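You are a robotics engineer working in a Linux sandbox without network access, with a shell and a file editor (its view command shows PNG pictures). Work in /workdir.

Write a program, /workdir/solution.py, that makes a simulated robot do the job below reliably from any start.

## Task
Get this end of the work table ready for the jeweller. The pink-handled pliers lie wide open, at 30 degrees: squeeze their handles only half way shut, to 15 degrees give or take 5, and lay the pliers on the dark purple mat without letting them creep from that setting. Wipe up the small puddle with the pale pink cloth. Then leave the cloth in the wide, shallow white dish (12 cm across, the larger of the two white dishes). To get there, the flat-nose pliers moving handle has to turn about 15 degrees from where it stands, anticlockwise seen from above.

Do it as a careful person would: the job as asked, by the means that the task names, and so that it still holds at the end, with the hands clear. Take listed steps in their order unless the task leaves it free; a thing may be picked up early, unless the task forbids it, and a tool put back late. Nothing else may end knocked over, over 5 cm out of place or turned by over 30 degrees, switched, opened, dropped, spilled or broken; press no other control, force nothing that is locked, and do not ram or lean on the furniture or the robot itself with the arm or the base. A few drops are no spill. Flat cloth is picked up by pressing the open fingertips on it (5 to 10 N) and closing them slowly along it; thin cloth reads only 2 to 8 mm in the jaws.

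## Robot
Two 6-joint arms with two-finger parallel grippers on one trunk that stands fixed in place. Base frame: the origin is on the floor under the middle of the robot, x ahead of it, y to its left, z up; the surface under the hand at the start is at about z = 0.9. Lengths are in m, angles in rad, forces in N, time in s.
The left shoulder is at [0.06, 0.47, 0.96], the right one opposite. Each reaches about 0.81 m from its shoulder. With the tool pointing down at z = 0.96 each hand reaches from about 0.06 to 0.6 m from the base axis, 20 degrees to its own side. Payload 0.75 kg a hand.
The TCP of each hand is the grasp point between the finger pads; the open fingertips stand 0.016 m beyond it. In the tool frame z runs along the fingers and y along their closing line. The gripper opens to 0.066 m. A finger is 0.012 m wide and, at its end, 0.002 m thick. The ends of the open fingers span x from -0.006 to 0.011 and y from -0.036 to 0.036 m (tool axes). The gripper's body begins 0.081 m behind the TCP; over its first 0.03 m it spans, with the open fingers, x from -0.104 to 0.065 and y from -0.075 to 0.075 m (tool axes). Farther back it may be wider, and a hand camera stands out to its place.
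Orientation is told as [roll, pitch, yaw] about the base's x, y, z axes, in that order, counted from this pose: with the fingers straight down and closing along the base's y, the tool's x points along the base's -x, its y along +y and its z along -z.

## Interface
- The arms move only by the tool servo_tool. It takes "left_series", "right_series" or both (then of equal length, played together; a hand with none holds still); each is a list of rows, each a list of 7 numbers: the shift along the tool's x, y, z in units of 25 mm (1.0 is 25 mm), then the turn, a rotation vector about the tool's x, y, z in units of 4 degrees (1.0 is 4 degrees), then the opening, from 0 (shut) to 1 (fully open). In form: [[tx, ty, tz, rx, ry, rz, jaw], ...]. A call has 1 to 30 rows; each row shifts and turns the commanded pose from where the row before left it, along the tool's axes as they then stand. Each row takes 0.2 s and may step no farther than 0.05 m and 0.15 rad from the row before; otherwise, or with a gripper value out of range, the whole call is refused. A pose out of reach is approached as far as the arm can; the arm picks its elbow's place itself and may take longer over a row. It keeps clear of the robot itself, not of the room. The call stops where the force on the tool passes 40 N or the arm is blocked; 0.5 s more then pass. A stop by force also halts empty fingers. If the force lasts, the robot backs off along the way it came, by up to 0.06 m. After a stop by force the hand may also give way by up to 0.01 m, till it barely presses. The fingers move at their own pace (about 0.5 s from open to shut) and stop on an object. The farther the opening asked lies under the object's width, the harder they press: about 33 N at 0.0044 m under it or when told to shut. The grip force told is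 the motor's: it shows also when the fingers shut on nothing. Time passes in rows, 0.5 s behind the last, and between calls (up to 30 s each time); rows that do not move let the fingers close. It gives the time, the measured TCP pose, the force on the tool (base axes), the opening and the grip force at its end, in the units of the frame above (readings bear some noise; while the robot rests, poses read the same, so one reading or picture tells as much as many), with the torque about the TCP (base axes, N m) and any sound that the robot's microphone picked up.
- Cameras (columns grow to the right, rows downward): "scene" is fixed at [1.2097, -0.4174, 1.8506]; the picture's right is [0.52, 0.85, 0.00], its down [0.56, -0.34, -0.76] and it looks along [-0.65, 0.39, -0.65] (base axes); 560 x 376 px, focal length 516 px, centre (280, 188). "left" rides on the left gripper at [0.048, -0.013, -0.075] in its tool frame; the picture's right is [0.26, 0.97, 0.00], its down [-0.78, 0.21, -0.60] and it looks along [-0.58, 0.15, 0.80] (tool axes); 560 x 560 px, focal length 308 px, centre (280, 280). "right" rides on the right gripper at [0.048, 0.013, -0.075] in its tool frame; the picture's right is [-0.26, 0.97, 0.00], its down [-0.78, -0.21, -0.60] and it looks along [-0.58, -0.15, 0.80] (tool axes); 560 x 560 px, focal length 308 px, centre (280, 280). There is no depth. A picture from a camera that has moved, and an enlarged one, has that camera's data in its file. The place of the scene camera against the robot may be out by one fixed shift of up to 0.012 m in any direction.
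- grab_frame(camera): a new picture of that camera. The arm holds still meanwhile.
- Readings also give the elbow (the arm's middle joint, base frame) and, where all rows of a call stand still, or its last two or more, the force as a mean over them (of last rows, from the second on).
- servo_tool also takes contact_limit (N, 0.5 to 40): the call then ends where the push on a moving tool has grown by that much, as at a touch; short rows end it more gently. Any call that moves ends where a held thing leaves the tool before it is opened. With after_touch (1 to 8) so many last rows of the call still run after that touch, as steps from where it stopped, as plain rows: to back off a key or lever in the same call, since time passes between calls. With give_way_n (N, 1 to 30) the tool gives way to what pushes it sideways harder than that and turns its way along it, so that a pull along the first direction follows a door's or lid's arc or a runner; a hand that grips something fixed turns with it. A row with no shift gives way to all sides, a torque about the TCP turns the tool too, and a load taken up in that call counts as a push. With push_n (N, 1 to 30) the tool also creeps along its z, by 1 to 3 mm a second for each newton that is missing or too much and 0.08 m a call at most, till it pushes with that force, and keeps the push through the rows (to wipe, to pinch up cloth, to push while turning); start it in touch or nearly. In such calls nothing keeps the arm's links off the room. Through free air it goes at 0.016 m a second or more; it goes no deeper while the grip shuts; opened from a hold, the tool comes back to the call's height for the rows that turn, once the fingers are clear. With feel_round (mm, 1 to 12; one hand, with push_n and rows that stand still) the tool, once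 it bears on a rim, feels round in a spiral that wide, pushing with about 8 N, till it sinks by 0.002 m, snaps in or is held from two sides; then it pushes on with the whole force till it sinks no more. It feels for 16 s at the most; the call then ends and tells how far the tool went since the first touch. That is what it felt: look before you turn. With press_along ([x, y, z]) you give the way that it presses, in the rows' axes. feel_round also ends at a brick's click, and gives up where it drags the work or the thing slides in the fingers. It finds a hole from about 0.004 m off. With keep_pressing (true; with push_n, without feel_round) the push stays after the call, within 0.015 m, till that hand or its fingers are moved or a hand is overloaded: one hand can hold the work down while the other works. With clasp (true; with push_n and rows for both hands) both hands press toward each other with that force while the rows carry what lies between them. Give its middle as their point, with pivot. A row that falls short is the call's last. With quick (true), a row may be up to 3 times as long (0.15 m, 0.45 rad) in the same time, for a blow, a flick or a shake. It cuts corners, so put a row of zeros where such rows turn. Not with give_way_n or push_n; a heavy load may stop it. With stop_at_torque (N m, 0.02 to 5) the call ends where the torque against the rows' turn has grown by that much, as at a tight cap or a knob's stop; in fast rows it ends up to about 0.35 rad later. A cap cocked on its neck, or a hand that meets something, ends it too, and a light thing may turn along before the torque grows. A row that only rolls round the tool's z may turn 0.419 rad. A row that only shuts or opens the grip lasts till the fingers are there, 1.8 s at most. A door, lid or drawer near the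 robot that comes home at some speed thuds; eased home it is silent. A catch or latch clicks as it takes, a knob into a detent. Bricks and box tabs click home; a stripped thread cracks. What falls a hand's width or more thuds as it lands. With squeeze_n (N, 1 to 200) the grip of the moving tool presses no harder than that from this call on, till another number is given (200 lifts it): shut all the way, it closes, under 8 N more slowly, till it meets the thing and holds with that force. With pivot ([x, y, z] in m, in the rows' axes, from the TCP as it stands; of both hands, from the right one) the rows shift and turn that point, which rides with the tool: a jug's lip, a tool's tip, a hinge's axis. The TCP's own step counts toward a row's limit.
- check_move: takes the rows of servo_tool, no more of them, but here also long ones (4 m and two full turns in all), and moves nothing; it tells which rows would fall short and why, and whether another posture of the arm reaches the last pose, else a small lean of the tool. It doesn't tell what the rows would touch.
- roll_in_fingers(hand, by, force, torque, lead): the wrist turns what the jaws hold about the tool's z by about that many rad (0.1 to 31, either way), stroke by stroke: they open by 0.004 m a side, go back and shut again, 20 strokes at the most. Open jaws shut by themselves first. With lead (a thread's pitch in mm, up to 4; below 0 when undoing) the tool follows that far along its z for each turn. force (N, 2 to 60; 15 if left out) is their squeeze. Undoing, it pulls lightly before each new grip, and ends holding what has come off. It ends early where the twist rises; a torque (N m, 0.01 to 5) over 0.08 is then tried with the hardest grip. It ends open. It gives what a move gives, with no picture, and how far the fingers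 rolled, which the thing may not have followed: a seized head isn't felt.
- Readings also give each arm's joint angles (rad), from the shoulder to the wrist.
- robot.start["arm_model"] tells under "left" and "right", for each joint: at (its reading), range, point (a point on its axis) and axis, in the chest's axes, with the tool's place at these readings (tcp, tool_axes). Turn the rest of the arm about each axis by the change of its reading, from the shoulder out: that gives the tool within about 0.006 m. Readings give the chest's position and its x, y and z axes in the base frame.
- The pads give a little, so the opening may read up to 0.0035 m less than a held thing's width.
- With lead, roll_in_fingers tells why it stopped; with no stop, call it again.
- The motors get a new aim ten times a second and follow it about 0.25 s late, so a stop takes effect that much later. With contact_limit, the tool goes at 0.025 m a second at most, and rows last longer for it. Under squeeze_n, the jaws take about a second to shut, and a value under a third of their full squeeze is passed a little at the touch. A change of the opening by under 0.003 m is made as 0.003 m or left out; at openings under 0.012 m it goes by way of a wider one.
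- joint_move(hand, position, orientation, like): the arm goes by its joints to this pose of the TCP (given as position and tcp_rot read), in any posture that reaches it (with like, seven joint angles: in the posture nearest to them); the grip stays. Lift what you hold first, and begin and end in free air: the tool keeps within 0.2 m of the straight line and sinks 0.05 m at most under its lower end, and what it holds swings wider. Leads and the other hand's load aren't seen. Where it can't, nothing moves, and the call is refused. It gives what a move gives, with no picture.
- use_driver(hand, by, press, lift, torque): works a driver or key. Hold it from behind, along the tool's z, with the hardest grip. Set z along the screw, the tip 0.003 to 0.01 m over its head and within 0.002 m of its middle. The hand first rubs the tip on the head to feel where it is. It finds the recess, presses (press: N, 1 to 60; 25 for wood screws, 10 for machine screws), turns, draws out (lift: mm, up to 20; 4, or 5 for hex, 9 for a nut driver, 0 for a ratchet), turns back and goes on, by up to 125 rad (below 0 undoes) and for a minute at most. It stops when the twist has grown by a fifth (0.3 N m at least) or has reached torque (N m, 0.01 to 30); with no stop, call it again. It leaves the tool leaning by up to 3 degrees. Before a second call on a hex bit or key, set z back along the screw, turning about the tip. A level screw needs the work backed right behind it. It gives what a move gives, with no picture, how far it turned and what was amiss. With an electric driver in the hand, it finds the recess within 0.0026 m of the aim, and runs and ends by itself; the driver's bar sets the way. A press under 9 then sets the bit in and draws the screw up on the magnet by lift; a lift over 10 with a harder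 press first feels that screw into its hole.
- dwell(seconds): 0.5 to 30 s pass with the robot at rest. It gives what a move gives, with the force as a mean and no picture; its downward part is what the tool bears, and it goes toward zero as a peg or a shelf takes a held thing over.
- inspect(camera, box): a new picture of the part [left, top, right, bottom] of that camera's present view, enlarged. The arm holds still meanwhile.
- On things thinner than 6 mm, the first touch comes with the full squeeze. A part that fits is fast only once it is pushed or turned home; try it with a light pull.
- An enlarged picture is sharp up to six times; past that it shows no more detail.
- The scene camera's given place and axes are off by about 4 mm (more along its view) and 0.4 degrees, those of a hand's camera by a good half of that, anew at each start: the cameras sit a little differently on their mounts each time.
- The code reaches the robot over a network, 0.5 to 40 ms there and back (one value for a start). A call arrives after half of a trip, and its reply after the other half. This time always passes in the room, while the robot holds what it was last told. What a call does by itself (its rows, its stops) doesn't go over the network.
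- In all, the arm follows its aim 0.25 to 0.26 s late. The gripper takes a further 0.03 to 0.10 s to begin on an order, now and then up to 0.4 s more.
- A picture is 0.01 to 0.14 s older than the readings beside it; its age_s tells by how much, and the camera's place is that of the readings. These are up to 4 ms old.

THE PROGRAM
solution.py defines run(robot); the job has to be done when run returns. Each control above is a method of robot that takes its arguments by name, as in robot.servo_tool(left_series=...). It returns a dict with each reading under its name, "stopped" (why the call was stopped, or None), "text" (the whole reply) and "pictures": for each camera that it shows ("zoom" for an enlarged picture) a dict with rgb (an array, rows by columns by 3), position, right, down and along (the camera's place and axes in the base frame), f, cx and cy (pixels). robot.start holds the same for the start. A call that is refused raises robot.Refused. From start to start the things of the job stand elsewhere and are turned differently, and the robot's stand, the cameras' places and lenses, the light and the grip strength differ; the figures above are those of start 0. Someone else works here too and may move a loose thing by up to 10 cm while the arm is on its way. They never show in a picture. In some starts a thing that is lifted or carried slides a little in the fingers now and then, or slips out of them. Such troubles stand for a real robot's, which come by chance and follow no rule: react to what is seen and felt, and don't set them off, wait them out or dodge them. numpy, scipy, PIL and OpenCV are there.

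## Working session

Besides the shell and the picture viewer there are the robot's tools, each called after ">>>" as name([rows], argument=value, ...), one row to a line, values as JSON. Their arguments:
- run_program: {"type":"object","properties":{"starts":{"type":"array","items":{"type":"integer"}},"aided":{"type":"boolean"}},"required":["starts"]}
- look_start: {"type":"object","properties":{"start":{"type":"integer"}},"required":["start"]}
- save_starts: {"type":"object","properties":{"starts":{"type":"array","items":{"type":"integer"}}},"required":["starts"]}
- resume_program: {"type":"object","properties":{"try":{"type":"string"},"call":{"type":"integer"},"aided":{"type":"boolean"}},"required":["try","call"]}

Start 0 reads:
time_s: 0.0
left_position: [0.26, 0.1288, 1.115]
left_tcp_rot: [0.009, 0.003, -0.002]
left_ft_force: [-0.4, 0.6, -0.2]
left_moment: [-0.05, -0.06, 0.0]
left_gripper_width: 0.0661
left_grip_force: 0.0
left_joint angles: [1.042, 0.154, 0.0, 1.19, -0.002, 1.806, 1.04]
left_elbow: [0.113, 0.379, 1.247]
right_position: [0.2678, -0.1109, 1.1184]
right_tcp_rot: [-0.01, 0.005, 0.001]
right_ft_force: [-0.9, 0.0, 0.0]
right_moment: [-0.01, -0.06, -0.03]
right_gripper_width: 0.0661
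right_grip_force: 0.1
right_joint angles: [1.047, 0.237, 0.0, 1.061, 0.0, 1.855, 1.044]
right_elbow: [0.1238, -0.359, 1.238]
chest position: [-0.0, -0.0001, 0.9601]
chest axes: [[1.0, -0.0004, 0.0], [0.0004, 1.0, 0.0], [0.0, 0.0, 1.0]]
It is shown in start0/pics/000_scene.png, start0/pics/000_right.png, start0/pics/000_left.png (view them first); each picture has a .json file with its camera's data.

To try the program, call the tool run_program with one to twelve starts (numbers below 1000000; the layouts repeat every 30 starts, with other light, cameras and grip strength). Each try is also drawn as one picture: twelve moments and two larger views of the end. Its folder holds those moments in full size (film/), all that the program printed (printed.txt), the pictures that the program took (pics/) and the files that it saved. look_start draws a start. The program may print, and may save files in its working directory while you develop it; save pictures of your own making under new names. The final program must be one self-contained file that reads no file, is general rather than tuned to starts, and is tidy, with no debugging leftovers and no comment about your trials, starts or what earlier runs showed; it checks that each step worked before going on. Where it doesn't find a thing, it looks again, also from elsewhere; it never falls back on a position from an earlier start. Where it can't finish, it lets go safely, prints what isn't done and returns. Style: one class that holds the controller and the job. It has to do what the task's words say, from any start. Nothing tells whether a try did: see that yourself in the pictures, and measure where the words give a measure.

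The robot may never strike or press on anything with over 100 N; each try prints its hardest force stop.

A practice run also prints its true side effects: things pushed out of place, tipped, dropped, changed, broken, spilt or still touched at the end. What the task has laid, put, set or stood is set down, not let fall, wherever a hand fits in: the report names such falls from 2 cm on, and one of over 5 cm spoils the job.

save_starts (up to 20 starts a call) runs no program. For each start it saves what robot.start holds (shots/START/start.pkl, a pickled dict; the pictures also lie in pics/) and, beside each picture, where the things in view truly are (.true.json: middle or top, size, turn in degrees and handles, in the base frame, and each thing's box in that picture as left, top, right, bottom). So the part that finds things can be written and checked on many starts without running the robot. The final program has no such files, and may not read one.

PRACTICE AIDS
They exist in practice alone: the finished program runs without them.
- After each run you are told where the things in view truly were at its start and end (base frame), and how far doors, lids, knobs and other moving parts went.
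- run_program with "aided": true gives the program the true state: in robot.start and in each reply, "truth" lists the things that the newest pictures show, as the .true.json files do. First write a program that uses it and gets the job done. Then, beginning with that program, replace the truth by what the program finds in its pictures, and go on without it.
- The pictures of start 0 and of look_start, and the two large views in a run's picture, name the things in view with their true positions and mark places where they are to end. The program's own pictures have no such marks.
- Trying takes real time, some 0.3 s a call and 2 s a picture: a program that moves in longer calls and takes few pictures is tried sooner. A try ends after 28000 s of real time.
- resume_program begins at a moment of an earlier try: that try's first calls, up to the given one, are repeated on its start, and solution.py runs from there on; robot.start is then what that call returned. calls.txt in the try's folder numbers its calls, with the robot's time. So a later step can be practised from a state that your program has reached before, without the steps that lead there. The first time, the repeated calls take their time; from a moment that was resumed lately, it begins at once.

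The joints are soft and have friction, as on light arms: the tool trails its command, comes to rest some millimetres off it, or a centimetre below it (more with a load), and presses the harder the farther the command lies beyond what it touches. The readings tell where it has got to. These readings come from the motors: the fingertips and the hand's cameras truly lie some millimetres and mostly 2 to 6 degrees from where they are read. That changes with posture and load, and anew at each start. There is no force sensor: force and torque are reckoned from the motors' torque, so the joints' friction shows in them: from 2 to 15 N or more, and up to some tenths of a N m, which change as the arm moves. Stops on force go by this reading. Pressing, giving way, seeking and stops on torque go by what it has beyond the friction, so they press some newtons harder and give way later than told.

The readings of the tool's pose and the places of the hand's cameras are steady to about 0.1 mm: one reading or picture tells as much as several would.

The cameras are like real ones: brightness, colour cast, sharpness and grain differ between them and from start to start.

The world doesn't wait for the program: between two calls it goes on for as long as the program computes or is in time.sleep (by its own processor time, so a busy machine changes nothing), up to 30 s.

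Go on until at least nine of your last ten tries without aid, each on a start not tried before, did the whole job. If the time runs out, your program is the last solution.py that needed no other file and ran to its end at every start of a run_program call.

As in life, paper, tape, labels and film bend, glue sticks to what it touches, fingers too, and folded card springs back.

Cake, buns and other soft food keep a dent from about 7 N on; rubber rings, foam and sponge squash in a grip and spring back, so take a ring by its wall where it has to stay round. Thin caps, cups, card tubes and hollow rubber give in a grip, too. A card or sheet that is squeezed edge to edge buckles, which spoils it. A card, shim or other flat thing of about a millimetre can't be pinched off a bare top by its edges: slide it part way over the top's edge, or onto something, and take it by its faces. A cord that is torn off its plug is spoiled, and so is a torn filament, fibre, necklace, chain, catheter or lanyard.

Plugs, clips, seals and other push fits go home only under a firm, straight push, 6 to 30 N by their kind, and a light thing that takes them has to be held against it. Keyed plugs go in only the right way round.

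```bash
cd /workdir; ls -laR . | head -50; cat start0/pics/*.json; nproc; python3 -c "import cv2, scipy, numpy; print(cv2.__version__, scipy.__version__, numpy.__version__)"; python3 --version
```

```text
.:
total 16
drwxr-xr-x  4 agent agent 4096 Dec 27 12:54 .
drwxr-xr-x 22 root  root  4096 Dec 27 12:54 ..
drwxr-xr-x  2 agent agent 4096 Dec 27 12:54 pics
drwxr-xr-x  3 agent agent 4096 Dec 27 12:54 start0

./pics:
total 8
drwxr-xr-x 2 agent agent 4096 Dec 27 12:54 .
drwxr-xr-x 4 agent agent 4096 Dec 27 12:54 ..

./start0:
total 12
drwxr-xr-x 3 agent agent 4096 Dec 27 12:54 .
drwxr-xr-x 4 agent agent 4096 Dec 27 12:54 ..
drwxr-xr-x 2 agent agent 4096 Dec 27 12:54 pics

./start0/pics:
total 1288
drwxr-xr-x 2 agent agent   4096 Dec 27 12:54 .
drwxr-xr-x 3 agent agent   4096 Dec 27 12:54 ..
-rw-r--r-- 1 agent agent    196 Jan  1  1970 000_left.json
-rw-r--r-- 1 agent agent 510909 Jan  1  1970 000_left.png
-rw-r--r-- 1 agent agent    199 Jan  1  1970 000_right.json
-rw-r--r-- 1 agent agent 425357 Jan  1  1970 000_right.png
-rw-r--r-- 1 agent agent    198 Jan  1  1970 000_scene.json
-rw-r--r-- 1 agent agent 359079 Jan  1  1970 000_scene.png
{"position": [0.2127, 0.1157, 1.1913], "right": [-0.254, 0.9672, 0.0094], "down": [0.7784, 0.1987, 0.5954], "along": [0.574, 0.1585, -0.8034], "f": 307.8, "cx": 280.0, "cy": 280.0, "age_s": 0.046}{"position": [0.2201, -0.0976, 1.1935], "right": [0.256, 0.9666, -0.013], "down": [0.7799, -0.1986, 0.5936], "along": [0.5711, -0.1622, -0.8047], "f": 307.8, "cx": 280.0, "cy": 280.0, "age_s": 0.038}{"position": [1.2097, -0.4174, 1.8506], "right": [0.5188, 0.8549, 0.0], "down": [0.5555, -0.3371, -0.7601], "along": [-0.6498, 0.3943, -0.6498], "f": 516.5, "cx": 280.0, "cy": 188.0, "age_s": 0.098}2
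4.12.0 1.16.1 2.3.5
Python 3.13.15
```

View /workdir/start0/pics/000_scene.png

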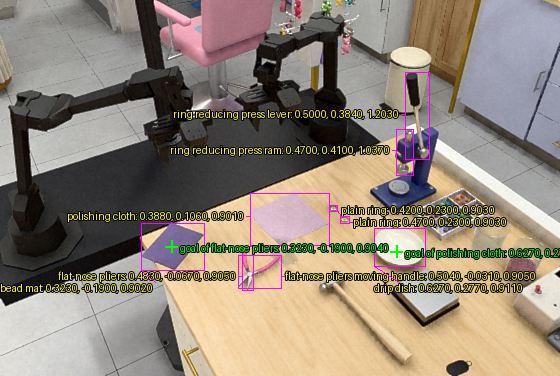

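View /workdir/start0/pics/000_right.png

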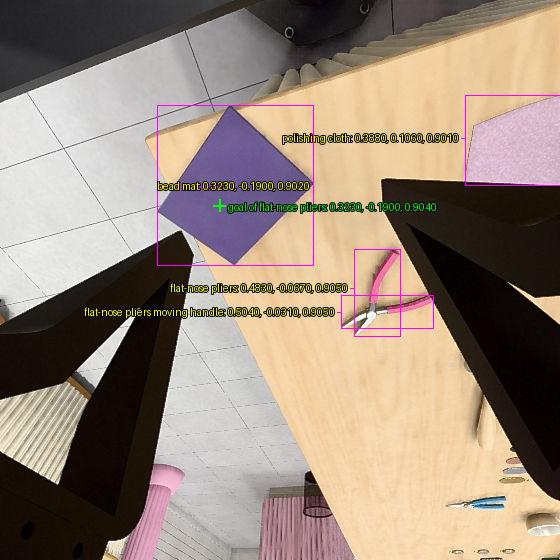

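View /workdir/start0/pics/000_left.png

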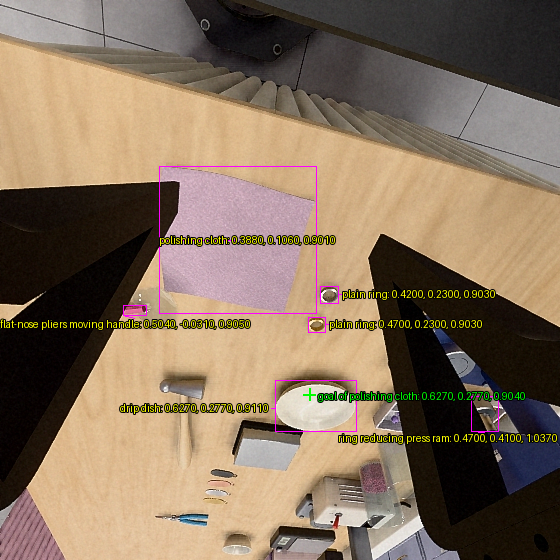

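>>> save_starts(starts=[0,1,2,3,4,5,6,7,8,9,10,11,12,13,14,15,16,17,18,19])

```text
shots/0: start.pkl, pics/000_scene.true.json, pics/000_right.true.json, pics/000_left.true.json
shots/1: start.pkl, pics/000_scene.true.json, pics/000_right.true.json, pics/000_left.true.json
shots/2: start.pkl, pics/000_scene.true.json, pics/000_right.true.json, pics/000_left.true.json
shots/3: start.pkl, pics/000_scene.true.json, pics/000_right.true.json, pics/000_left.true.json
shots/4: start.pkl, pics/000_scene.true.json, pics/000_right.true.json, pics/000_left.true.json
shots/5: start.pkl, pics/000_scene.true.json, pics/000_right.true.json, pics/000_left.true.json
shots/6: start.pkl, pics/000_scene.true.json, pics/000_right.true.json, pics/000_left.true.json
shots/7: start.pkl, pics/000_scene.true.json, pics/000_right.true.json, pics/000_left.true.json
shots/8: start.pkl, pics/000_scene.true.json, pics/000_right.true.json, pics/000_left.true.json
shots/9: start.pkl, pics/000_scene.true.json, pics/000_right.true.json, pics/000_left.true.json
shots/10: start.pkl, pics/000_scene.true.json, pics/000_right.true.json, pics/000_left.true.json
shots/11: start.pkl, pics/000_scene.true.json, pics/000_right.true.json, pics/000_left.true.json
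shots/12: start.pkl, pics/000_scene.true.json, pics/000_right.true.json, pics/000_left.true.json
shots/13: start.pkl, pics/000_scene.true.json, pics/000_right.true.json, pics/000_left.true.json
shots/14: start.pkl, pics/000_scene.true.json, pics/000_right.true.json, pics/000_left.true.json
shots/15: start.pkl, pics/000_scene.true.json, pics/000_right.true.json, pics/000_left.true.json
shots/16: start.pkl, pics/000_scene.true.json, pics/000_right.true.json, pics/000_left.true.json
shots/17: start.pkl, pics/000_scene.true.json, pics/000_right.true.json, pics/000_left.true.json
shots/18: start.pkl, pics/000_scene.true.json, pics/000_right.true.json, pics/000_left.true.json
shots/19: start.pkl, pics/000_scene.true.json, pics/000_right.true.json, pics/000_left.true.json
```

```bash
cd /workdir; ls shots/0 shots/0/pics; cat shots/0/pics/000_scene.true.json; echo; cat shots/0/pics/000_right.true.json; echo; python3 -c "
import pickle
s=pickle.load(open('shots/0/start.pkl','rb'))
for k,v in s.items():
    if k=='pictures':
        for c,p in v.items(): print(c,{a:(b if a!='rgb' else b.shape) for a,b in p.items()})
    else: print(k,repr(v))
"
```

```text
shots/0:
pics
start.pkl

shots/0/pics:
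000_left.json
000_left.png
000_left.true.json
000_right.json
000_right.png
000_right.true.json
000_scene.json
000_scene.png
000_scene.true.json
{"time_s": 0.0, "things": [{"name": "flat-nose pliers moving handle", "centre": [0.504, -0.031, 0.905], "moves": "turns", "axis": [0.0, 0.0, -1.0], "pivot": [0.508, -0.074, 0.905], "now": 30.0, "shut_open": [0.0, 30.0], "box": [238, 255, 281, 288]}, {"name": "flat-nose pliers", "centre": [0.483, -0.067, 0.905], "size": [0.132, 0.033, 0.01], "yaw": -37.0, "tilt": 0, "foot_top_z": [0.9, 0.91], "box": [242, 246, 253, 290]}, {"name": "bead mat", "top": [0.323, -0.19, 0.904], "size": [0.12, 0.09], "yaw": 123.0}, {"name": "polishing cloth", "centre": [0.388, 0.106, 0.901], "corners": [[0.316, 0.032, 0.901], [0.463, 0.039, 0.901], [0.461, 0.185, 0.902], [0.314, 0.179, 0.902]], "top_z": 0.902, "own_corners": [[0.461, 0.185, 0.902], [0.314, 0.179, 0.902], [0.316, 0.032, 0.901], [0.463, 0.039, 0.901]], "lies_open": 1.0, "box": [250, 193, 329, 245]}, {"name": "drip dish", "top": [0.627, 0.277, 0.904], "size": [0.075, 0.075], "yaw": -106.0}, {"name": "bead mat", "centre": [0.323, -0.19, 0.902], "size": [0.13, 0.1, 0.004], "yaw": 123.0, "tilt": 0, "foot_top_z": [0.9, 0.904], "box": [141, 223, 204, 270]}, {"name": "plain ring", "centre": [0.42, 0.23, 0.903], "size": [0.021, 0.021, 0.006], "yaw": 180.0, "tilt": 0, "foot_top_z": [0.9, 0.906], "box": [329, 205, 337, 211]}, {"name": "plain ring", "centre": [0.47, 0.23, 0.903], "size": [0.021, 0.021, 0.006], "yaw": 180.0, "tilt": 0, "foot_top_z": [0.9, 0.906], "box": [340, 216, 349, 223]}, {"name": "ring reducing press ram", "centre": [0.47, 0.41, 1.037], "moves": "slides", "axis": [0.0, 0.0, -1.0], "now": -0.0, "shut_open": [0.0, 0.046], "box": [396, 129, 413, 175]}, {"name": "ring reducing press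 lever", "centre": [0.5, 0.384, 1.203], "handles": [[0.5, 0.362, 1.264]], "moves": "turns", "axis": [1.0, 0.0, 0.0], "pivot": [0.5, 0.435, 1.062], "now": -0.0, "shut_open": [0.0, 65.0], "box": [405, 72, 429, 159]}, {"name": "drip dish", "centre": [0.627, 0.277, 0.911], "size": [0.124, 0.118, 0.021], "yaw": -106.0, "tilt": 0, "foot_top_z": [0.9, 0.921], "box": [374, 228, 425, 266]}]}
{"time_s": 0.0, "things": [{"name": "flat-nose pliers moving handle", "centre": [0.504, -0.031, 0.905], "moves": "turns", "axis": [0.0, 0.0, -1.0], "pivot": [0.508, -0.074, 0.905], "now": 30.0, "shut_open": [0.0, 30.0], "box": [341, 295, 433, 328]}, {"name": "flat-nose pliers", "centre": [0.483, -0.067, 0.905], "size": [0.132, 0.033, 0.01], "yaw": -37.0, "tilt": 0, "foot_top_z": [0.9, 0.91], "box": [354, 249, 400, 336]}, {"name": "bead mat", "top": [0.323, -0.19, 0.904], "size": [0.12, 0.09], "yaw": 123.0}, {"name": "polishing cloth", "centre": [0.388, 0.106, 0.901], "corners": [[0.316, 0.032, 0.901], [0.463, 0.039, 0.901], [0.461, 0.185, 0.902], [0.314, 0.179, 0.902]], "top_z": 0.902, "own_corners": [[0.461, 0.185, 0.902], [0.314, 0.179, 0.902], [0.316, 0.032, 0.901], [0.463, 0.039, 0.901]], "lies_open": 1.0, "box": [465, 95, 560, 185]}, {"name": "drip dish", "top": [0.627, 0.277, 0.904], "size": [0.075, 0.075], "yaw": -106.0}, {"name": "bead mat", "centre": [0.323, -0.19, 0.902], "size": [0.13, 0.1, 0.004], "yaw": 123.0, "tilt": 0, "foot_top_z": [0.9, 0.904], "box": [157, 105, 313, 265]}, {"name": "plain ring", "centre": [0.42, 0.23, 0.903], "size": [0.021, 0.021, 0.006], "yaw": 180.0, "tilt": 0, "foot_top_z": [0.9, 0.906]}, {"name": "plain ring", "centre": [0.47, 0.23, 0.903], "size": [0.021, 0.021, 0.006], "yaw": 180.0, "tilt": 0, "foot_top_z": [0.9, 0.906]}, {"name": "ring reducing press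 ram", "centre": [0.47, 0.41, 1.037], "moves": "slides", "axis": [0.0, 0.0, -1.0], "now": -0.0, "shut_open": [0.0, 0.046]}, {"name": "ring reducing press lever", "centre": [0.5, 0.384, 1.203], "handles": [[0.5, 0.362, 1.264]], "moves": "turns", "axis": [1.0, 0.0, 0.0], "pivot": [0.5, 0.435, 1.062], "now": -0.0, "shut_open": [0.0, 65.0]}, {"name": "drip dish", "centre": [0.627, 0.277, 0.911], "size": [0.124, 0.118, 0.021], "yaw": -106.0, "tilt": 0, "foot_top_z": [0.9, 0.921]}]}
stopped None
text 'time_s: 0.0\nleft_position: [0.26, 0.1288, 1.115]\nleft_tcp_rot: [0.009, 0.003, -0.002]\nleft_ft_force: [-0.4, 0.6, -0.2]\nleft_moment: [-0.05, -0.06, 0.0]\nleft_gripper_width: 0.0661\nleft_grip_force: 0.0\nleft_joint angles: [1.042, 0.154, 0.0, 1.19, -0.002, 1.806, 1.04]\nleft_elbow: [0.113, 0.379, 1.247]\nright_position: [0.2678, -0.1109, 1.1184]\nright_tcp_rot: [-0.01, 0.005, 0.001]\nright_ft_force: [-0.9, 0.0, 0.0]\nright_moment: [-0.01, -0.06, -0.03]\nright_gripper_width: 0.0661\nright_grip_force: 0.1\nright_joint angles: [1.047, 0.237, 0.0, 1.061, 0.0, 1.855, 1.044]\nright_elbow: [0.1238, -0.359, 1.238]\nchest position: [-0.0, -0.0001, 0.9601]\nchest axes: [[1.0, -0.0004, 0.0], [0.0004, 1.0, 0.0], [0.0, 0.0, 1.0]]'
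time_s 0.0
left_position [0.26, 0.1288, 1.115]
left_tcp_rot [0.009, 0.003, -0.002]
left_ft_force [-0.4, 0.6, -0.2]
left_moment [-0.05, -0.06, 0.0]
left_gripper_width 0.0661
left_grip_force 0.0
left_joint angles [1.042, 0.154, 0.0, 1.19, -0.002, 1.806, 1.04]
left_elbow [0.113, 0.379, 1.247]
right_position [0.2678, -0.1109, 1.1184]
right_tcp_rot [-0.01, 0.005, 0.001]
right_ft_force [-0.9, 0.0, 0.0]
right_moment [-0.01, -0.06, -0.03]
right_gripper_width 0.0661
right_grip_force 0.1
right_joint angles [1.047, 0.237, 0.0, 1.061, 0.0, 1.855, 1.044]
right_elbow [0.1238, -0.359, 1.238]
chest position [-0.0, -0.0001, 0.9601]
chest axes [[1.0, -0.0004, 0.0], [0.0004, 1.0, 0.0], [0.0, 0.0, 1.0]]
scene {'position': array([ 1.2097, -0.4174,  1.8506]), 'right': array([0.5188, 0.8549, 0.    ]), 'down': array([ 0.5555, -0.3371, -0.7601]), 'along': array([-0.6498,  0.3943, -0.6498]), 'f': 516.5, 'cx': 280.0, 'cy': 188.0, 'age_s': 0.098, 'rgb': (376, 560, 3)}
right {'position': array([ 0.2201, -0.0976,  1.1935]), 'right': array([ 0.256 ,  0.9666, -0.013 ]), 'down': array([ 0.7799, -0.1986,  0.5936]), 'along': array([ 0.5711, -0.1622, -0.8047]), 'f': 307.8, 'cx': 280.0, 'cy': 280.0, 'age_s': 0.038, 'rgb': (560, 560, 3)}
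left {'position': array([0.2127, 0.1157, 1.1913]), 'right': array([-0.254 ,  0.9672,  0.0094]), 'down': array([0.7784, 0.1987, 0.5954]), 'along': array([ 0.574 ,  0.1585, -0.8034]), 'f': 307.8, 'cx': 280.0, 'cy': 280.0, 'age_s': 0.046, 'rgb': (560, 560, 3)}
arm_model {'left': {'at': [1.04109, 0.15394, 0.0, 1.19084, -0.0014, 1.80659, 1.03952], 'range': [[-3.05433, 3.05433], [-1.81514, 1.22173], [0.0, 0.0], [0.03491, 3.10669], [-3.05433, 3.05433], [-1.8326, 2.19911], [-3.05433, 3.05433]], 'point': [[0.06, 0.47, -0.048], [0.06, 0.47, 0.0], [0.06, 0.47, 0.0], [0.113, 0.3795, 0.2873], [0.2114, 0.2113, 0.3322], [0.2607, 0.1272, 0.3546], [0.2603, 0.1282, 0.2499]], 'axis': [[0.0, 0.0, -1.0], [0.863, 0.5052, 0.0], [0.0, 0.0, 0.0], [0.863, 0.5052, 0.0], [-0.4924, 0.841, -0.2242], [0.8628, 0.5055, 0.0014], [0.0037, -0.009, 1.0]], 'slides': [False, False, False, False, False, False, False], 'tcp': [0.26, 0.129, 0.1549], 'tool_axes': [[-1.0, 0.0005, 0.0029], [0.0005, 1.0, 0.009], [-0.0029, 0.009, -1.0]]}, 'right': {'at': [1.04667, 0.23736, 0.0, 1.06186, 0.00035, 1.85511, 1.04458], 'range': [[-3.05433, 3.05433], [-1.81514, 1.22173], [0.0, 0.0], [0.03491, 3.10669], [-3.05433, 3.05433], [-1.8326, 2.19911], [-3.05433, 3.05433]], 'point': [[0.06, -0.47, -0.0481], [0.06, -0.47, 0.0], [0.06, -0.47, 0.0], [0.1243, -0.3588, 0.2776], [0.2207, -0.192, 0.3312], [0.2689, -0.1086, 0.358], [0.2682, -0.1098, 0.2533]], 'axis': [[0.0, 0.0, 1.0], [-0.8657, 0.5005, 0.0], [0.0, 0.0, 0.0], [-0.8657, 0.5005, 0.0], [0.4822, 0.834, 0.2682], [-0.8658, 0.5005, 0.0003], [-0.0066, -0.0109, -0.9999]], 'slides': [False, False, False, False, False, False, False], 'tcp': [0.2677, -0.1108, 0.1583], 'tool_axes': [[-1.0, -0.0013, 0.0058], [-0.0014, 0.9999, -0.0109], [-0.0058, -0.0109, -0.9999]]}}
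```

```bash
cd /workdir; mkdir -p v; cat > util.py <<'E'
import pickle, json, numpy as np, cv2
def load(s): return pickle.load(open(f'/workdir/shots/{s}/start.pkl','rb'))
def truth(s,cam='scene'): return json.load(open(f'/workdir/shots/{s}/pics/000_{cam}.true.json'))['things']
def save(name,rgb): cv2.imwrite('/workdir/v/'+name, cv2.cvtColor(np.ascontiguousarray(rgb),cv2.COLOR_RGB2BGR))
def grid(ims,n):
    h=max(i.shape[0] for i in ims); w=max(i.shape[1] for i in ims)
    rows=(len(ims)+n-1)//n
    out=np.zeros((rows*h,n*w,3),np.uint8)
    for k,i in enumerate(ims):
        out[(k//n)*h:(k//n)*h+i.shape[0],(k%n)*w:(k%n)*w+i.shape[1]]=i
    return out
E
python3 -c "
from util import *
ims=[]
for s in range(9):
    im=load(s)['pictures']['scene']['rgb'].copy(); cv2.putText(im,str(s),(5,20),0,0.7,(255,255,0),2); ims.append(im)
save('g0.png',grid(ims,3))
for s in range(20):
    st=load(s); t=truth(s)
    print(s, np.round(st['pictures']['scene']['position'],2), st['left_position'], st['right_position'])
    for o in t:
        if 'top' in o: continue
        print('    ',o['name'],o.get('centre'),o.get('yaw'),o.get('size'),o.get('pivot',''),o.get('now',''),o.get('axis','')) if o['name'] not in ('ring reducing press ram',) and s<4 else None
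"
```

```text
0 [ 1.21 -0.42  1.85] [0.26, 0.1288, 1.115] [0.2678, -0.1109, 1.1184]
     flat-nose pliers moving handle [0.504, -0.031, 0.905] None None [0.508, -0.074, 0.905] 30.0 [0.0, 0.0, -1.0]
     flat-nose pliers [0.483, -0.067, 0.905] -37.0 [0.132, 0.033, 0.01]   
     polishing cloth [0.388, 0.106, 0.901] None None   
     bead mat [0.323, -0.19, 0.902] 123.0 [0.13, 0.1, 0.004]   
     plain ring [0.42, 0.23, 0.903] 180.0 [0.021, 0.021, 0.006]   
     plain ring [0.47, 0.23, 0.903] 180.0 [0.021, 0.021, 0.006]   
     ring reducing press lever [0.5, 0.384, 1.203] None None [0.5, 0.435, 1.062] -0.0 [1.0, 0.0, 0.0]
     drip dish [0.627, 0.277, 0.911] -106.0 [0.124, 0.118, 0.021]   
1 [ 0.98 -0.64  1.79] [0.287, 0.0434, 1.0717] [0.2797, -0.7605, 1.0588]
     flat-nose pliers moving handle [0.57, -0.167, 0.905] None None [0.527, -0.172, 0.905] 30.0 [0.0, 0.0, -1.0]
     flat-nose pliers [0.534, -0.147, 0.905] -126.0 [0.132, 0.033, 0.01]   
     polishing cloth [0.438, 0.006, 0.901] None None   
     plain ring [0.47, 0.13, 0.903] 180.0 [0.021, 0.021, 0.006]   
     plain ring [0.52, 0.13, 0.903] 180.0 [0.021, 0.021, 0.006]   
     bead mat [0.389, -0.212, 0.902] 10.0 [0.13, 0.1, 0.004]   
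     drip dish [0.607, 0.149, 0.911] 177.0 [0.124, 0.118, 0.021]   
     ring reducing press lever [0.55, 0.284, 1.203] None None [0.55, 0.335, 1.062] -0.0 [1.0, 0.0, 0.0]
2 [ 1.19 -0.23  1.87] [0.2705, 0.1048, 1.0719] [0.316, -0.1608, 1.0722]
     flat-nose pliers moving handle [0.537, -0.062, 0.905] None None [0.512, -0.097, 0.905] 30.0 [0.0, 0.0, -1.0]
     flat-nose pliers [0.497, -0.075, 0.905] -78.0 [0.132, 0.033, 0.01]   
     polishing cloth [0.388, 0.106, 0.901] None None   
     bead mat [0.307, -0.158, 0.902] 128.0 [0.13, 0.1, 0.004]   
     plain ring [0.42, 0.23, 0.903] 180.0 [0.021, 0.021, 0.006]   
     plain ring [0.47, 0.23, 0.903] 180.0 [0.021, 0.021, 0.006]   
     drip dish [0.593, 0.232, 0.911] -1.0 [0.124, 0.118, 0.021]   
     ring reducing press lever [0.5, 0.384, 1.203] None None [0.5, 0.435, 1.062] -0.0 [1.0, 0.0, 0.0]
3 [0.86 0.33 1.61] [0.2858, 0.0531, 1.0711] [0.2969, -0.1936, 1.121]
     flat-nose pliers moving handle [0.529, -0.133, 0.905] None None [0.514, -0.173, 0.905] 30.0 [0.0, 0.0, -1.0]
     flat-nose pliers [0.495, -0.156, 0.905] -62.0 [0.132, 0.033, 0.01]   
     polishing cloth [0.388, 0.007, 0.901] None None   
     plain ring [0.42, 0.13, 0.903] -180.0 [0.021, 0.021, 0.006]   
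     bead mat [0.325, -0.293, 0.902] 174.0 [0.13, 0.1, 0.004]   
     plain ring [0.47, 0.13, 0.903] -180.0 [0.021, 0.021, 0.006]   
     ring reducing press lever [0.5, 0.284, 1.203] None None [0.5, 0.335, 1.062] -0.0 [1.0, 0.0, 0.0]
     drip dish [0.581, 0.148, 0.911] 158.0 [0.124, 0.118, 0.021]   
     glass bead [0.571, 0.323, 0.909] 161.0 [0.011, 0.011, 0.011]   
     glass bead [0.57, 0.339, 0.909] -178.0 [0.011, 0.011, 0.011]   
     glass bead [0.589, 0.322, 0.909] 176.0 [0.011, 0.011, 0.011]   
     glass bead [0.59, 0.338, 0.909] 156.0 [0.011, 0.011, 0.011]   
     glass bead [0.571, 0.364, 0.909] 157.0 [0.011, 0.011, 0.011]   
4 [0.9  0.33 1.51] [0.2891, 0.019, 1.0711] [0.2922, -0.2004, 1.1298]
5 [ 0.91 -0.26  1.67] [0.2889, 0.0278, 1.0711] [0.2764, -0.222, 1.1543]
6 [ 0.98 -0.01  1.66] [0.2776, 0.0847, 1.0717] [0.3572, -0.2181, 1.0728]
7 [0.81 0.68 1.55] [0.3959, 0.4704, 1.0687] [0.4281, -0.3758, 1.0731]
8 [0.93 0.02 1.68] [0.2756, 0.0908, 1.0717] [0.3435, -0.2387, 1.0957]
9 [ 0.93 -0.87  1.71] [0.2776, 0.0841, 1.072] [0.2736, -0.7655, 1.0602]
10 [ 0.84 -0.62  1.96] [0.2854, 0.0526, 1.0714] [0.276, -0.2223, 1.1379]
11 [ 0.99 -0.31  1.5 ] [0.2649, 0.1191, 1.0725] [0.3174, -0.1568, 1.0723]
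12 [-0.15 -0.44  1.54] [0.2838, 0.0618, 1.0718] [0.4012, -0.2994, 1.0729]
13 [ 1.05 -0.07  1.48] [0.2672, 0.1124, 1.0722] [0.3054, -0.1799, 1.0975]
14 [ 0.77 -0.51  1.64] [0.2889, 0.0306, 1.0706] [0.3568, -0.219, 1.0725]
15 [ 1.21 -0.24  1.7 ] [0.2737, 0.0966, 1.0954] [0.3314, -0.7135, 1.0597]
16 [ 1.01 -0.1   1.64] [0.2899, 0.0162, 1.0702] [0.3052, -0.2863, 1.1375]
17 [0.93 0.41 1.58] [0.2624, 0.1243, 1.0724] [0.3161, -0.1605, 1.0721]
18 [ 1.33 -0.12  1.57] [0.2716, 0.1028, 1.0723] [0.298, -0.7458, 1.0621]
19 [0.98 0.39 1.62] [0.3133, 0.1661, 1.0727] [0.3271, -0.7175, 1.0601]
```

View /workdir/v/g0.png

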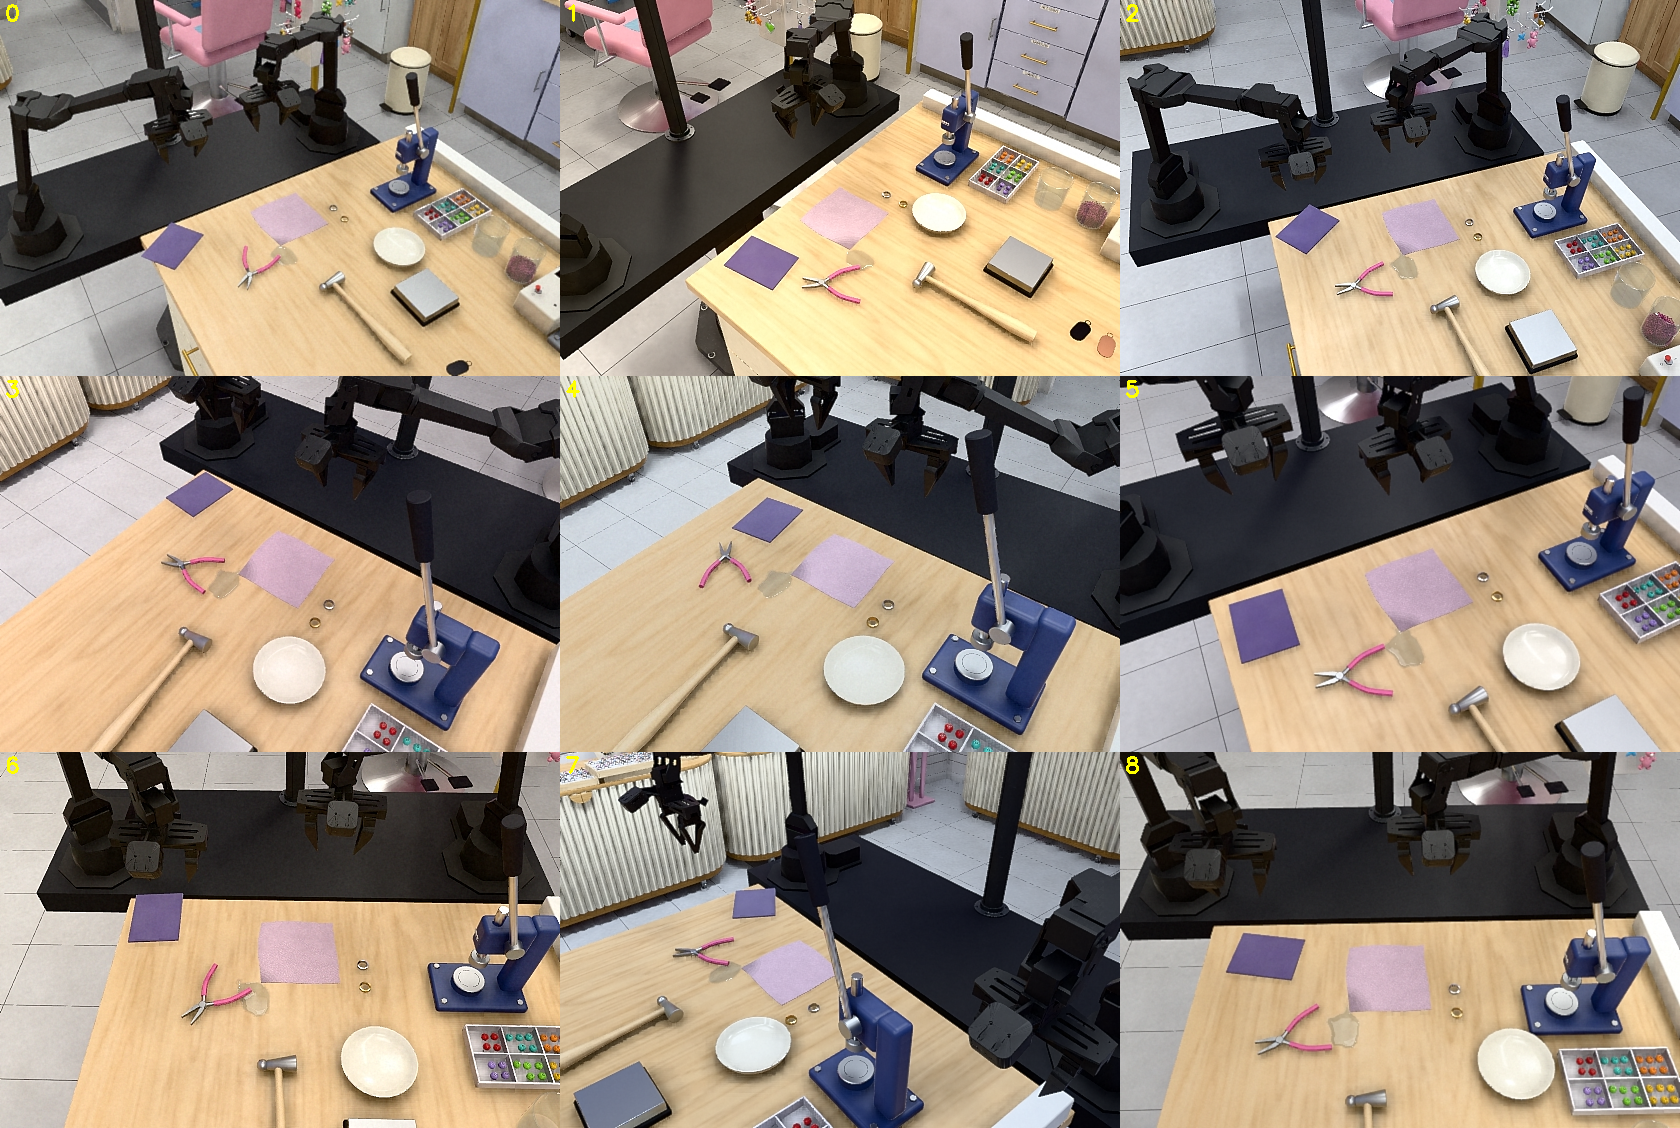

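>>> save_starts(starts=[20,21,22,23,24,25,26,27,28,29])

```text
shots/20: start.pkl, pics/000_scene.true.json, pics/000_right.true.json, pics/000_left.true.json
shots/21: start.pkl, pics/000_scene.true.json, pics/000_right.true.json, pics/000_left.true.json
shots/22: start.pkl, pics/000_scene.true.json, pics/000_right.true.json, pics/000_left.true.json
shots/23: start.pkl, pics/000_scene.true.json, pics/000_right.true.json, pics/000_left.true.json
shots/24: start.pkl, pics/000_scene.true.json, pics/000_right.true.json, pics/000_left.true.json
shots/25: start.pkl, pics/000_scene.true.json, pics/000_right.true.json, pics/000_left.true.json
shots/26: start.pkl, pics/000_scene.true.json, pics/000_right.true.json, pics/000_left.true.json
shots/27: start.pkl, pics/000_scene.true.json, pics/000_right.true.json, pics/000_left.true.json
shots/28: start.pkl, pics/000_scene.true.json, pics/000_right.true.json, pics/000_left.true.json
shots/29: start.pkl, pics/000_scene.true.json, pics/000_right.true.json, pics/000_left.true.json
```

```bash
cd /workdir; python3 -c "
from util import *
for s in range(30):
    st=load(s); t=truth(s)
    d={}
    for c in ('scene','left','right'):
      for o in truth(s,c):
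        if 'top' in o: continue
        d[o['name']]=o
    p=d['flat-nose pliers']; m=d['bead mat']; c=d['polishing cloth']; di=d['drip dish']
    print(s,'piv',d['flat-nose pliers moving handle']['pivot'][:2],p['yaw'],'mat',m['centre'][:2],m['yaw'],'cloth',c['centre'][:2],'dish',di['centre'][:2],'lever',d.get('ring reducing press lever',{}).get('centre'), 'L',np.round(st['left_position'],2),'R',np.round(st['right_position'],2), np.round(st['left_tcp_rot'],2), np.round(st['right_tcp_rot'],2))
names=set()
for s in range(30):
    for c in ('scene','left','right'):
        for o in truth(s,c): names.add(o['name'])
print(names)
for g in (1,2):
  ims=[]
  for s in range(9*g,min(30,9*g+(9 if g==1 else 12))):
    im=load(s)['pictures']['scene']['rgb'].copy(); cv2.putText(im,str(s),(5,20),0,0.7,(255,255,0),2); ims.append(im)
  save(f'g{g}.png',grid(ims,3))
"
```

```text
0 piv [0.508, -0.074] -37.0 mat [0.323, -0.19] 123.0 cloth [0.388, 0.106] dish [0.627, 0.277] lever [0.5, 0.384, 1.203] L [0.26 0.13 1.12] R [ 0.27 -0.11  1.12] [ 0.01  0.   -0.  ] [-0.01  0.    0.  ]
1 piv [0.527, -0.172] -126.0 mat [0.389, -0.212] 10.0 cloth [0.438, 0.006] dish [0.607, 0.149] lever [0.55, 0.284, 1.203] L [0.29 0.04 1.07] R [ 0.28 -0.76  1.06] [ 0.01  0.   -0.  ] [ 0.03  0.02 -0.  ]
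2 piv [0.512, -0.097] -78.0 mat [0.307, -0.158] 128.0 cloth [0.388, 0.106] dish [0.593, 0.232] lever [0.5, 0.384, 1.203] L [0.27 0.1  1.07] R [ 0.32 -0.16  1.07] [ 0.01  0.01 -0.  ] [-0.01  0.01  0.  ]
3 piv [0.514, -0.173] -62.0 mat [0.325, -0.293] 174.0 cloth [0.388, 0.007] dish [0.581, 0.148] lever [0.5, 0.284, 1.203] L [0.29 0.05 1.07] R [ 0.3  -0.19  1.12] [ 0.01  0.01 -0.  ] [-0.01  0.01  0.  ]
4 piv [0.501, -0.248] -119.0 mat [0.36, -0.264] 7.0 cloth [0.388, -0.044] dish [0.565, 0.126] lever [0.5, 0.234, 1.203] L [0.29 0.02 1.07] R [ 0.29 -0.2   1.13] [ 0.01  0.01 -0.  ] [-0.01  0.    0.  ]
5 piv [0.5, -0.188] -90.0 mat [0.345, -0.273] 176.0 cloth [0.388, 0.007] dish [0.612, 0.122] lever [0.5, 0.284, 1.203] L [0.29 0.03 1.07] R [ 0.28 -0.22  1.15] [ 0.01  0.   -0.  ] [-0.01  0.01  0.  ]
6 piv [0.517, -0.163] -23.0 mat [0.305, -0.284] 4.0 cloth [0.388, 0.006] dish [0.622, 0.138] lever [0.5, 0.284, 1.203] L [0.28 0.08 1.07] R [ 0.36 -0.22  1.07] [ 0.01  0.   -0.  ] [-0.01  0.01  0.  ]Traceback (most recent call last):
  File "<string>", line 10, in <module>
    p=d['flat-nose pliers']; m=d['bead mat']; c=d['polishing cloth']; di=d['drip dish']
                                                                         ~^^^^^^^^^^^^^
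KeyError: 'drip dish'
```

View /workdir/v/g1.png

```text
The path /workdir/v/g1.png does not exist. Please provide a valid path.
```

```bash
cd /workdir; python3 -c "
from util import *
for s in range(7,30):
    st=load(s); t=truth(s)
    d={}
    for c in ('scene','left','right'):
      for o in truth(s,c):
        if 'top' in o: continue
        d[o['name']]=o
    p=d['flat-nose pliers']; m=d['bead mat']; c=d['polishing cloth']; di=d.get('drip dish',{'centre':[0,0]})
    print(s,'piv',d['flat-nose pliers moving handle']['pivot'][:2],p['yaw'],'mat',m['centre'][:2],m['yaw'],'cloth',c['centre'][:2],'dish',di['centre'][:2],'lever',d.get('ring reducing press lever',{}).get('centre'), 'L',np.round(st['left_position'],2),'R',np.round(st['right_position'],2), np.round(st['left_tcp_rot'],1)[2], np.round(st['right_tcp_rot'],1)[2])
names=set()
for s in range(30):
    for c in ('scene','left','right'):
        for o in truth(s,c): names.add(o['name'])
print(names)
print([ (o['name'],o.get('centre'),o.get('top')) for o in truth(7)])
for g in (1,2):
  ims=[]
  for s in range(9*g,min(30,9*g+(9 if g==1 else 12))):
    im=load(s)['pictures']['scene']['rgb'].copy(); cv2.putText(im,str(s),(5,20),0,0.7,(255,255,0),2); ims.append(im)
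  save(f'g{g}.png',grid(ims,3))
"
```

```text
7 piv [0.517, -0.218] -21.0 mat [0.31, -0.317] 58.0 cloth [0.388, -0.043] dish [0, 0] lever [0.5, 0.234, 1.203] L [0.4  0.47 1.07] R [ 0.43 -0.38  1.07] 0.0 0.0
8 piv [0.519, -0.178] -55.0 mat [0.332, -0.229] 81.0 cloth [0.388, 0.006] dish [0.575, 0.215] lever [0.5, 0.284, 1.203] L [0.28 0.09 1.07] R [ 0.34 -0.24  1.1 ] -0.0 0.0
9 piv [0.558, -0.19] -117.0 mat [0.357, -0.294] -5.0 cloth [0.438, 0.006] dish [0.641, 0.16] lever [0.55, 0.284, 1.203] L [0.28 0.08 1.07] R [ 0.27 -0.77  1.06] -0.0 -0.0
10 piv [0.5, -0.188] -90.0 mat [0.318, -0.223] -6.0 cloth [0.388, 0.007] dish [0.598, 0.188] lever [0.5, 0.284, 1.203] L [0.29 0.05 1.07] R [ 0.28 -0.22  1.14] -0.0 0.0
11 piv [0.529, -0.082] -55.0 mat [0.3, -0.134] 91.0 cloth [0.388, 0.106] dish [0.601, 0.301] lever [0.5, 0.384, 1.203] L [0.26 0.12 1.07] R [ 0.32 -0.16  1.07] -0.0 0.0
12 piv [0.471, -0.178] -143.0 mat [0.311, -0.238] 164.0 cloth [0.388, 0.006] dish [0.592, 0.173] lever [0.5, 0.284, 1.203] L [0.28 0.06 1.07] R [ 0.4  -0.3   1.07] -0.0 0.0
13 piv [0.494, -0.122] -96.0 mat [0.327, -0.153] 111.0 cloth [0.388, 0.057] dish [0.587, 0.153] lever [0.5, 0.334, 1.203] L [0.27 0.11 1.07] R [ 0.31 -0.18  1.1 ] -0.0 0.0
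14 piv [0.519, -0.176] -75.0 mat [0.317, -0.281] -78.0 cloth [0.388, 0.006] dish [0.582, 0.119] lever [0.5, 0.284, 1.203] L [0.29 0.03 1.07] R [ 0.36 -0.22  1.07] -0.0 0.0
15 piv [0.5, -0.088] -90.0 mat [0.336, -0.122] -152.0 cloth [0.388, 0.106] dish [0.625, 0.264] lever [0.5, 0.384, 1.203] L [0.27 0.1  1.1 ] R [ 0.33 -0.71  1.06] -0.0 0.0
16 piv [0.576, -0.23] -38.0 mat [0.356, -0.27] -120.0 cloth [0.438, -0.043] dish [0.618, 0.119] lever [0.55, 0.234, 1.203] L [0.29 0.02 1.07] R [ 0.31 -0.29  1.14] -0.0 0.0
17 piv [0.5, -0.088] -90.0 mat [0.33, -0.138] -173.0 cloth [0.388, 0.106] dish [0.612, 0.237] lever [0.5, 0.384, 1.203] L [0.26 0.12 1.07] R [ 0.32 -0.16  1.07] -0.0 0.0
18 piv [0.519, -0.133] -142.0 mat [0.445, -0.24] 90.0 cloth [0.438, 0.056] dish [0.665, 0.222] lever [0.55, 0.334, 1.203] L [0.27 0.1  1.07] R [ 0.3  -0.75  1.06] -0.0 -0.0
19 piv [0.5, -0.088] -90.0 mat [0.383, -0.134] 7.0 cloth [0.388, 0.107] dish [0.633, 0.209] lever [0.5, 0.384, 1.203] L [0.31 0.17 1.07] R [ 0.33 -0.72  1.06] -0.0 -0.0
20 piv [0.5, -0.188] -90.0 mat [0.339, -0.229] -5.0 cloth [0.388, 0.007] dish [0.596, 0.129] lever [0.5, 0.284, 1.203] L [0.29 0.03 1.07] R [ 0.31 -0.17  1.07] -0.0 0.0
21 piv [0.482, -0.076] -117.0 mat [0.313, -0.134] -21.0 cloth [0.388, 0.106] dish [0.591, 0.224] lever [0.5, 0.384, 1.203] L [0.27 0.1  1.07] R [ 0.33 -0.72  1.06] 0.0 -0.0
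22 piv [0.49, -0.083] -68.0 mat [0.337, -0.174] -9.0 cloth [0.388, 0.107] dish [0.6, 0.26] lever [0.5, 0.384, 1.203] L [0.27 0.11 1.07] R [ 0.33 -0.72  1.06] 0.0 -0.0
23 piv [0.5, -0.188] -90.0 mat [0.308, -0.257] -54.0 cloth [0.388, 0.006] dish [0.611, 0.158] lever [0.5, 0.284, 1.203] L [0.29 0.03 1.07] R [ 0.32 -0.27  1.12] -0.0 0.0
24 piv [0.5, -0.238] -90.0 mat [0.366, -0.343] -145.0 cloth [0.388, -0.044] dish [0.598, 0.082] lever [0.5, 0.234, 1.203] L [0.29 0.01 1.07] R [ 0.33 -0.26  1.12] -0.0 -0.0
25 piv [0.476, -0.149] -141.0 mat [0.327, -0.201] -88.0 cloth [0.388, 0.056] dish [0.609, 0.213] lever [0.5, 0.334, 1.203] L [0.27 0.1  1.07] R [ 0.29 -0.75  1.06] -0.0 0.0
26 piv [0.486, -0.136] -99.0 mat [0.365, -0.201] 62.0 cloth [0.388, 0.057] dish [0.595, 0.183] lever [0.5, 0.334, 1.203] L [0.27 0.11 1.07] R [ 0.31 -0.18  1.07] 0.0 0.0
27 piv [0.497, -0.169] -128.0 mat [0.344, -0.248] 92.0 cloth [0.388, 0.006] dish [0.584, 0.147] lever [0.5, 0.284, 1.203] L [0.29 0.03 1.07] R [ 0.35 -0.23  1.07] -0.0 0.0
28 piv [0.485, -0.18] -76.0 mat [0.319, -0.212] 42.0 cloth [0.388, 0.007] dish [0.611, 0.171] lever [0.5, 0.284, 1.203] L [0.29 0.04 1.07] R [ 0.29 -0.2   1.14] 0.0 0.0
29 piv [0.5, -0.238] -90.0 mat [0.396, -0.29] -78.0 cloth [0.388, -0.043] dish [0.562, 0.082] lever [0.5, 0.234, 1.203] L [0.29 0.04 1.07] R [ 0.3  -0.29  1.14] -0.0 0.0
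{'ring reducing press lever', 'composing table clasps drawer', 'flat-nose pliers moving handle', 'glass bead', 'polishing cloth', 'drip dish', 'bead mat', 'plain ring', 'flat-nose pliers', 'ring reducing press ram'}
[('flat-nose pliers moving handle', [0.501, -0.178, 0.905], None), ('flat-nose pliers', [0.491, -0.219, 0.905], None), ('bead mat', None, [0.31, -0.317, 0.904]), ('polishing cloth', [0.388, -0.043, 0.901], None), ('drip dish', None, [0.557, 0.101, 0.904]), ('bead mat', [0.31, -0.317, 0.902], None), ('ring reducing press ram', [0.47, 0.26, 1.037], None), ('glass bead', [0.57, 0.405, 0.909], None), ('glass bead', [0.571, 0.389, 0.909], None), ('glass bead', [0.57, 0.371, 0.909], None), ('glass bead', [0.589, 0.405, 0.909], None), ('glass bead', [0.59, 0.387, 0.909], None), ('glass bead', [0.589, 0.372, 0.909], None), ('glass bead', [0.621, 0.405, 0.909], None), ('glass bead', [0.62, 0.389, 0.909], None), ('ring reducing press lever', [0.5, 0.234, 1.203], None)]
```

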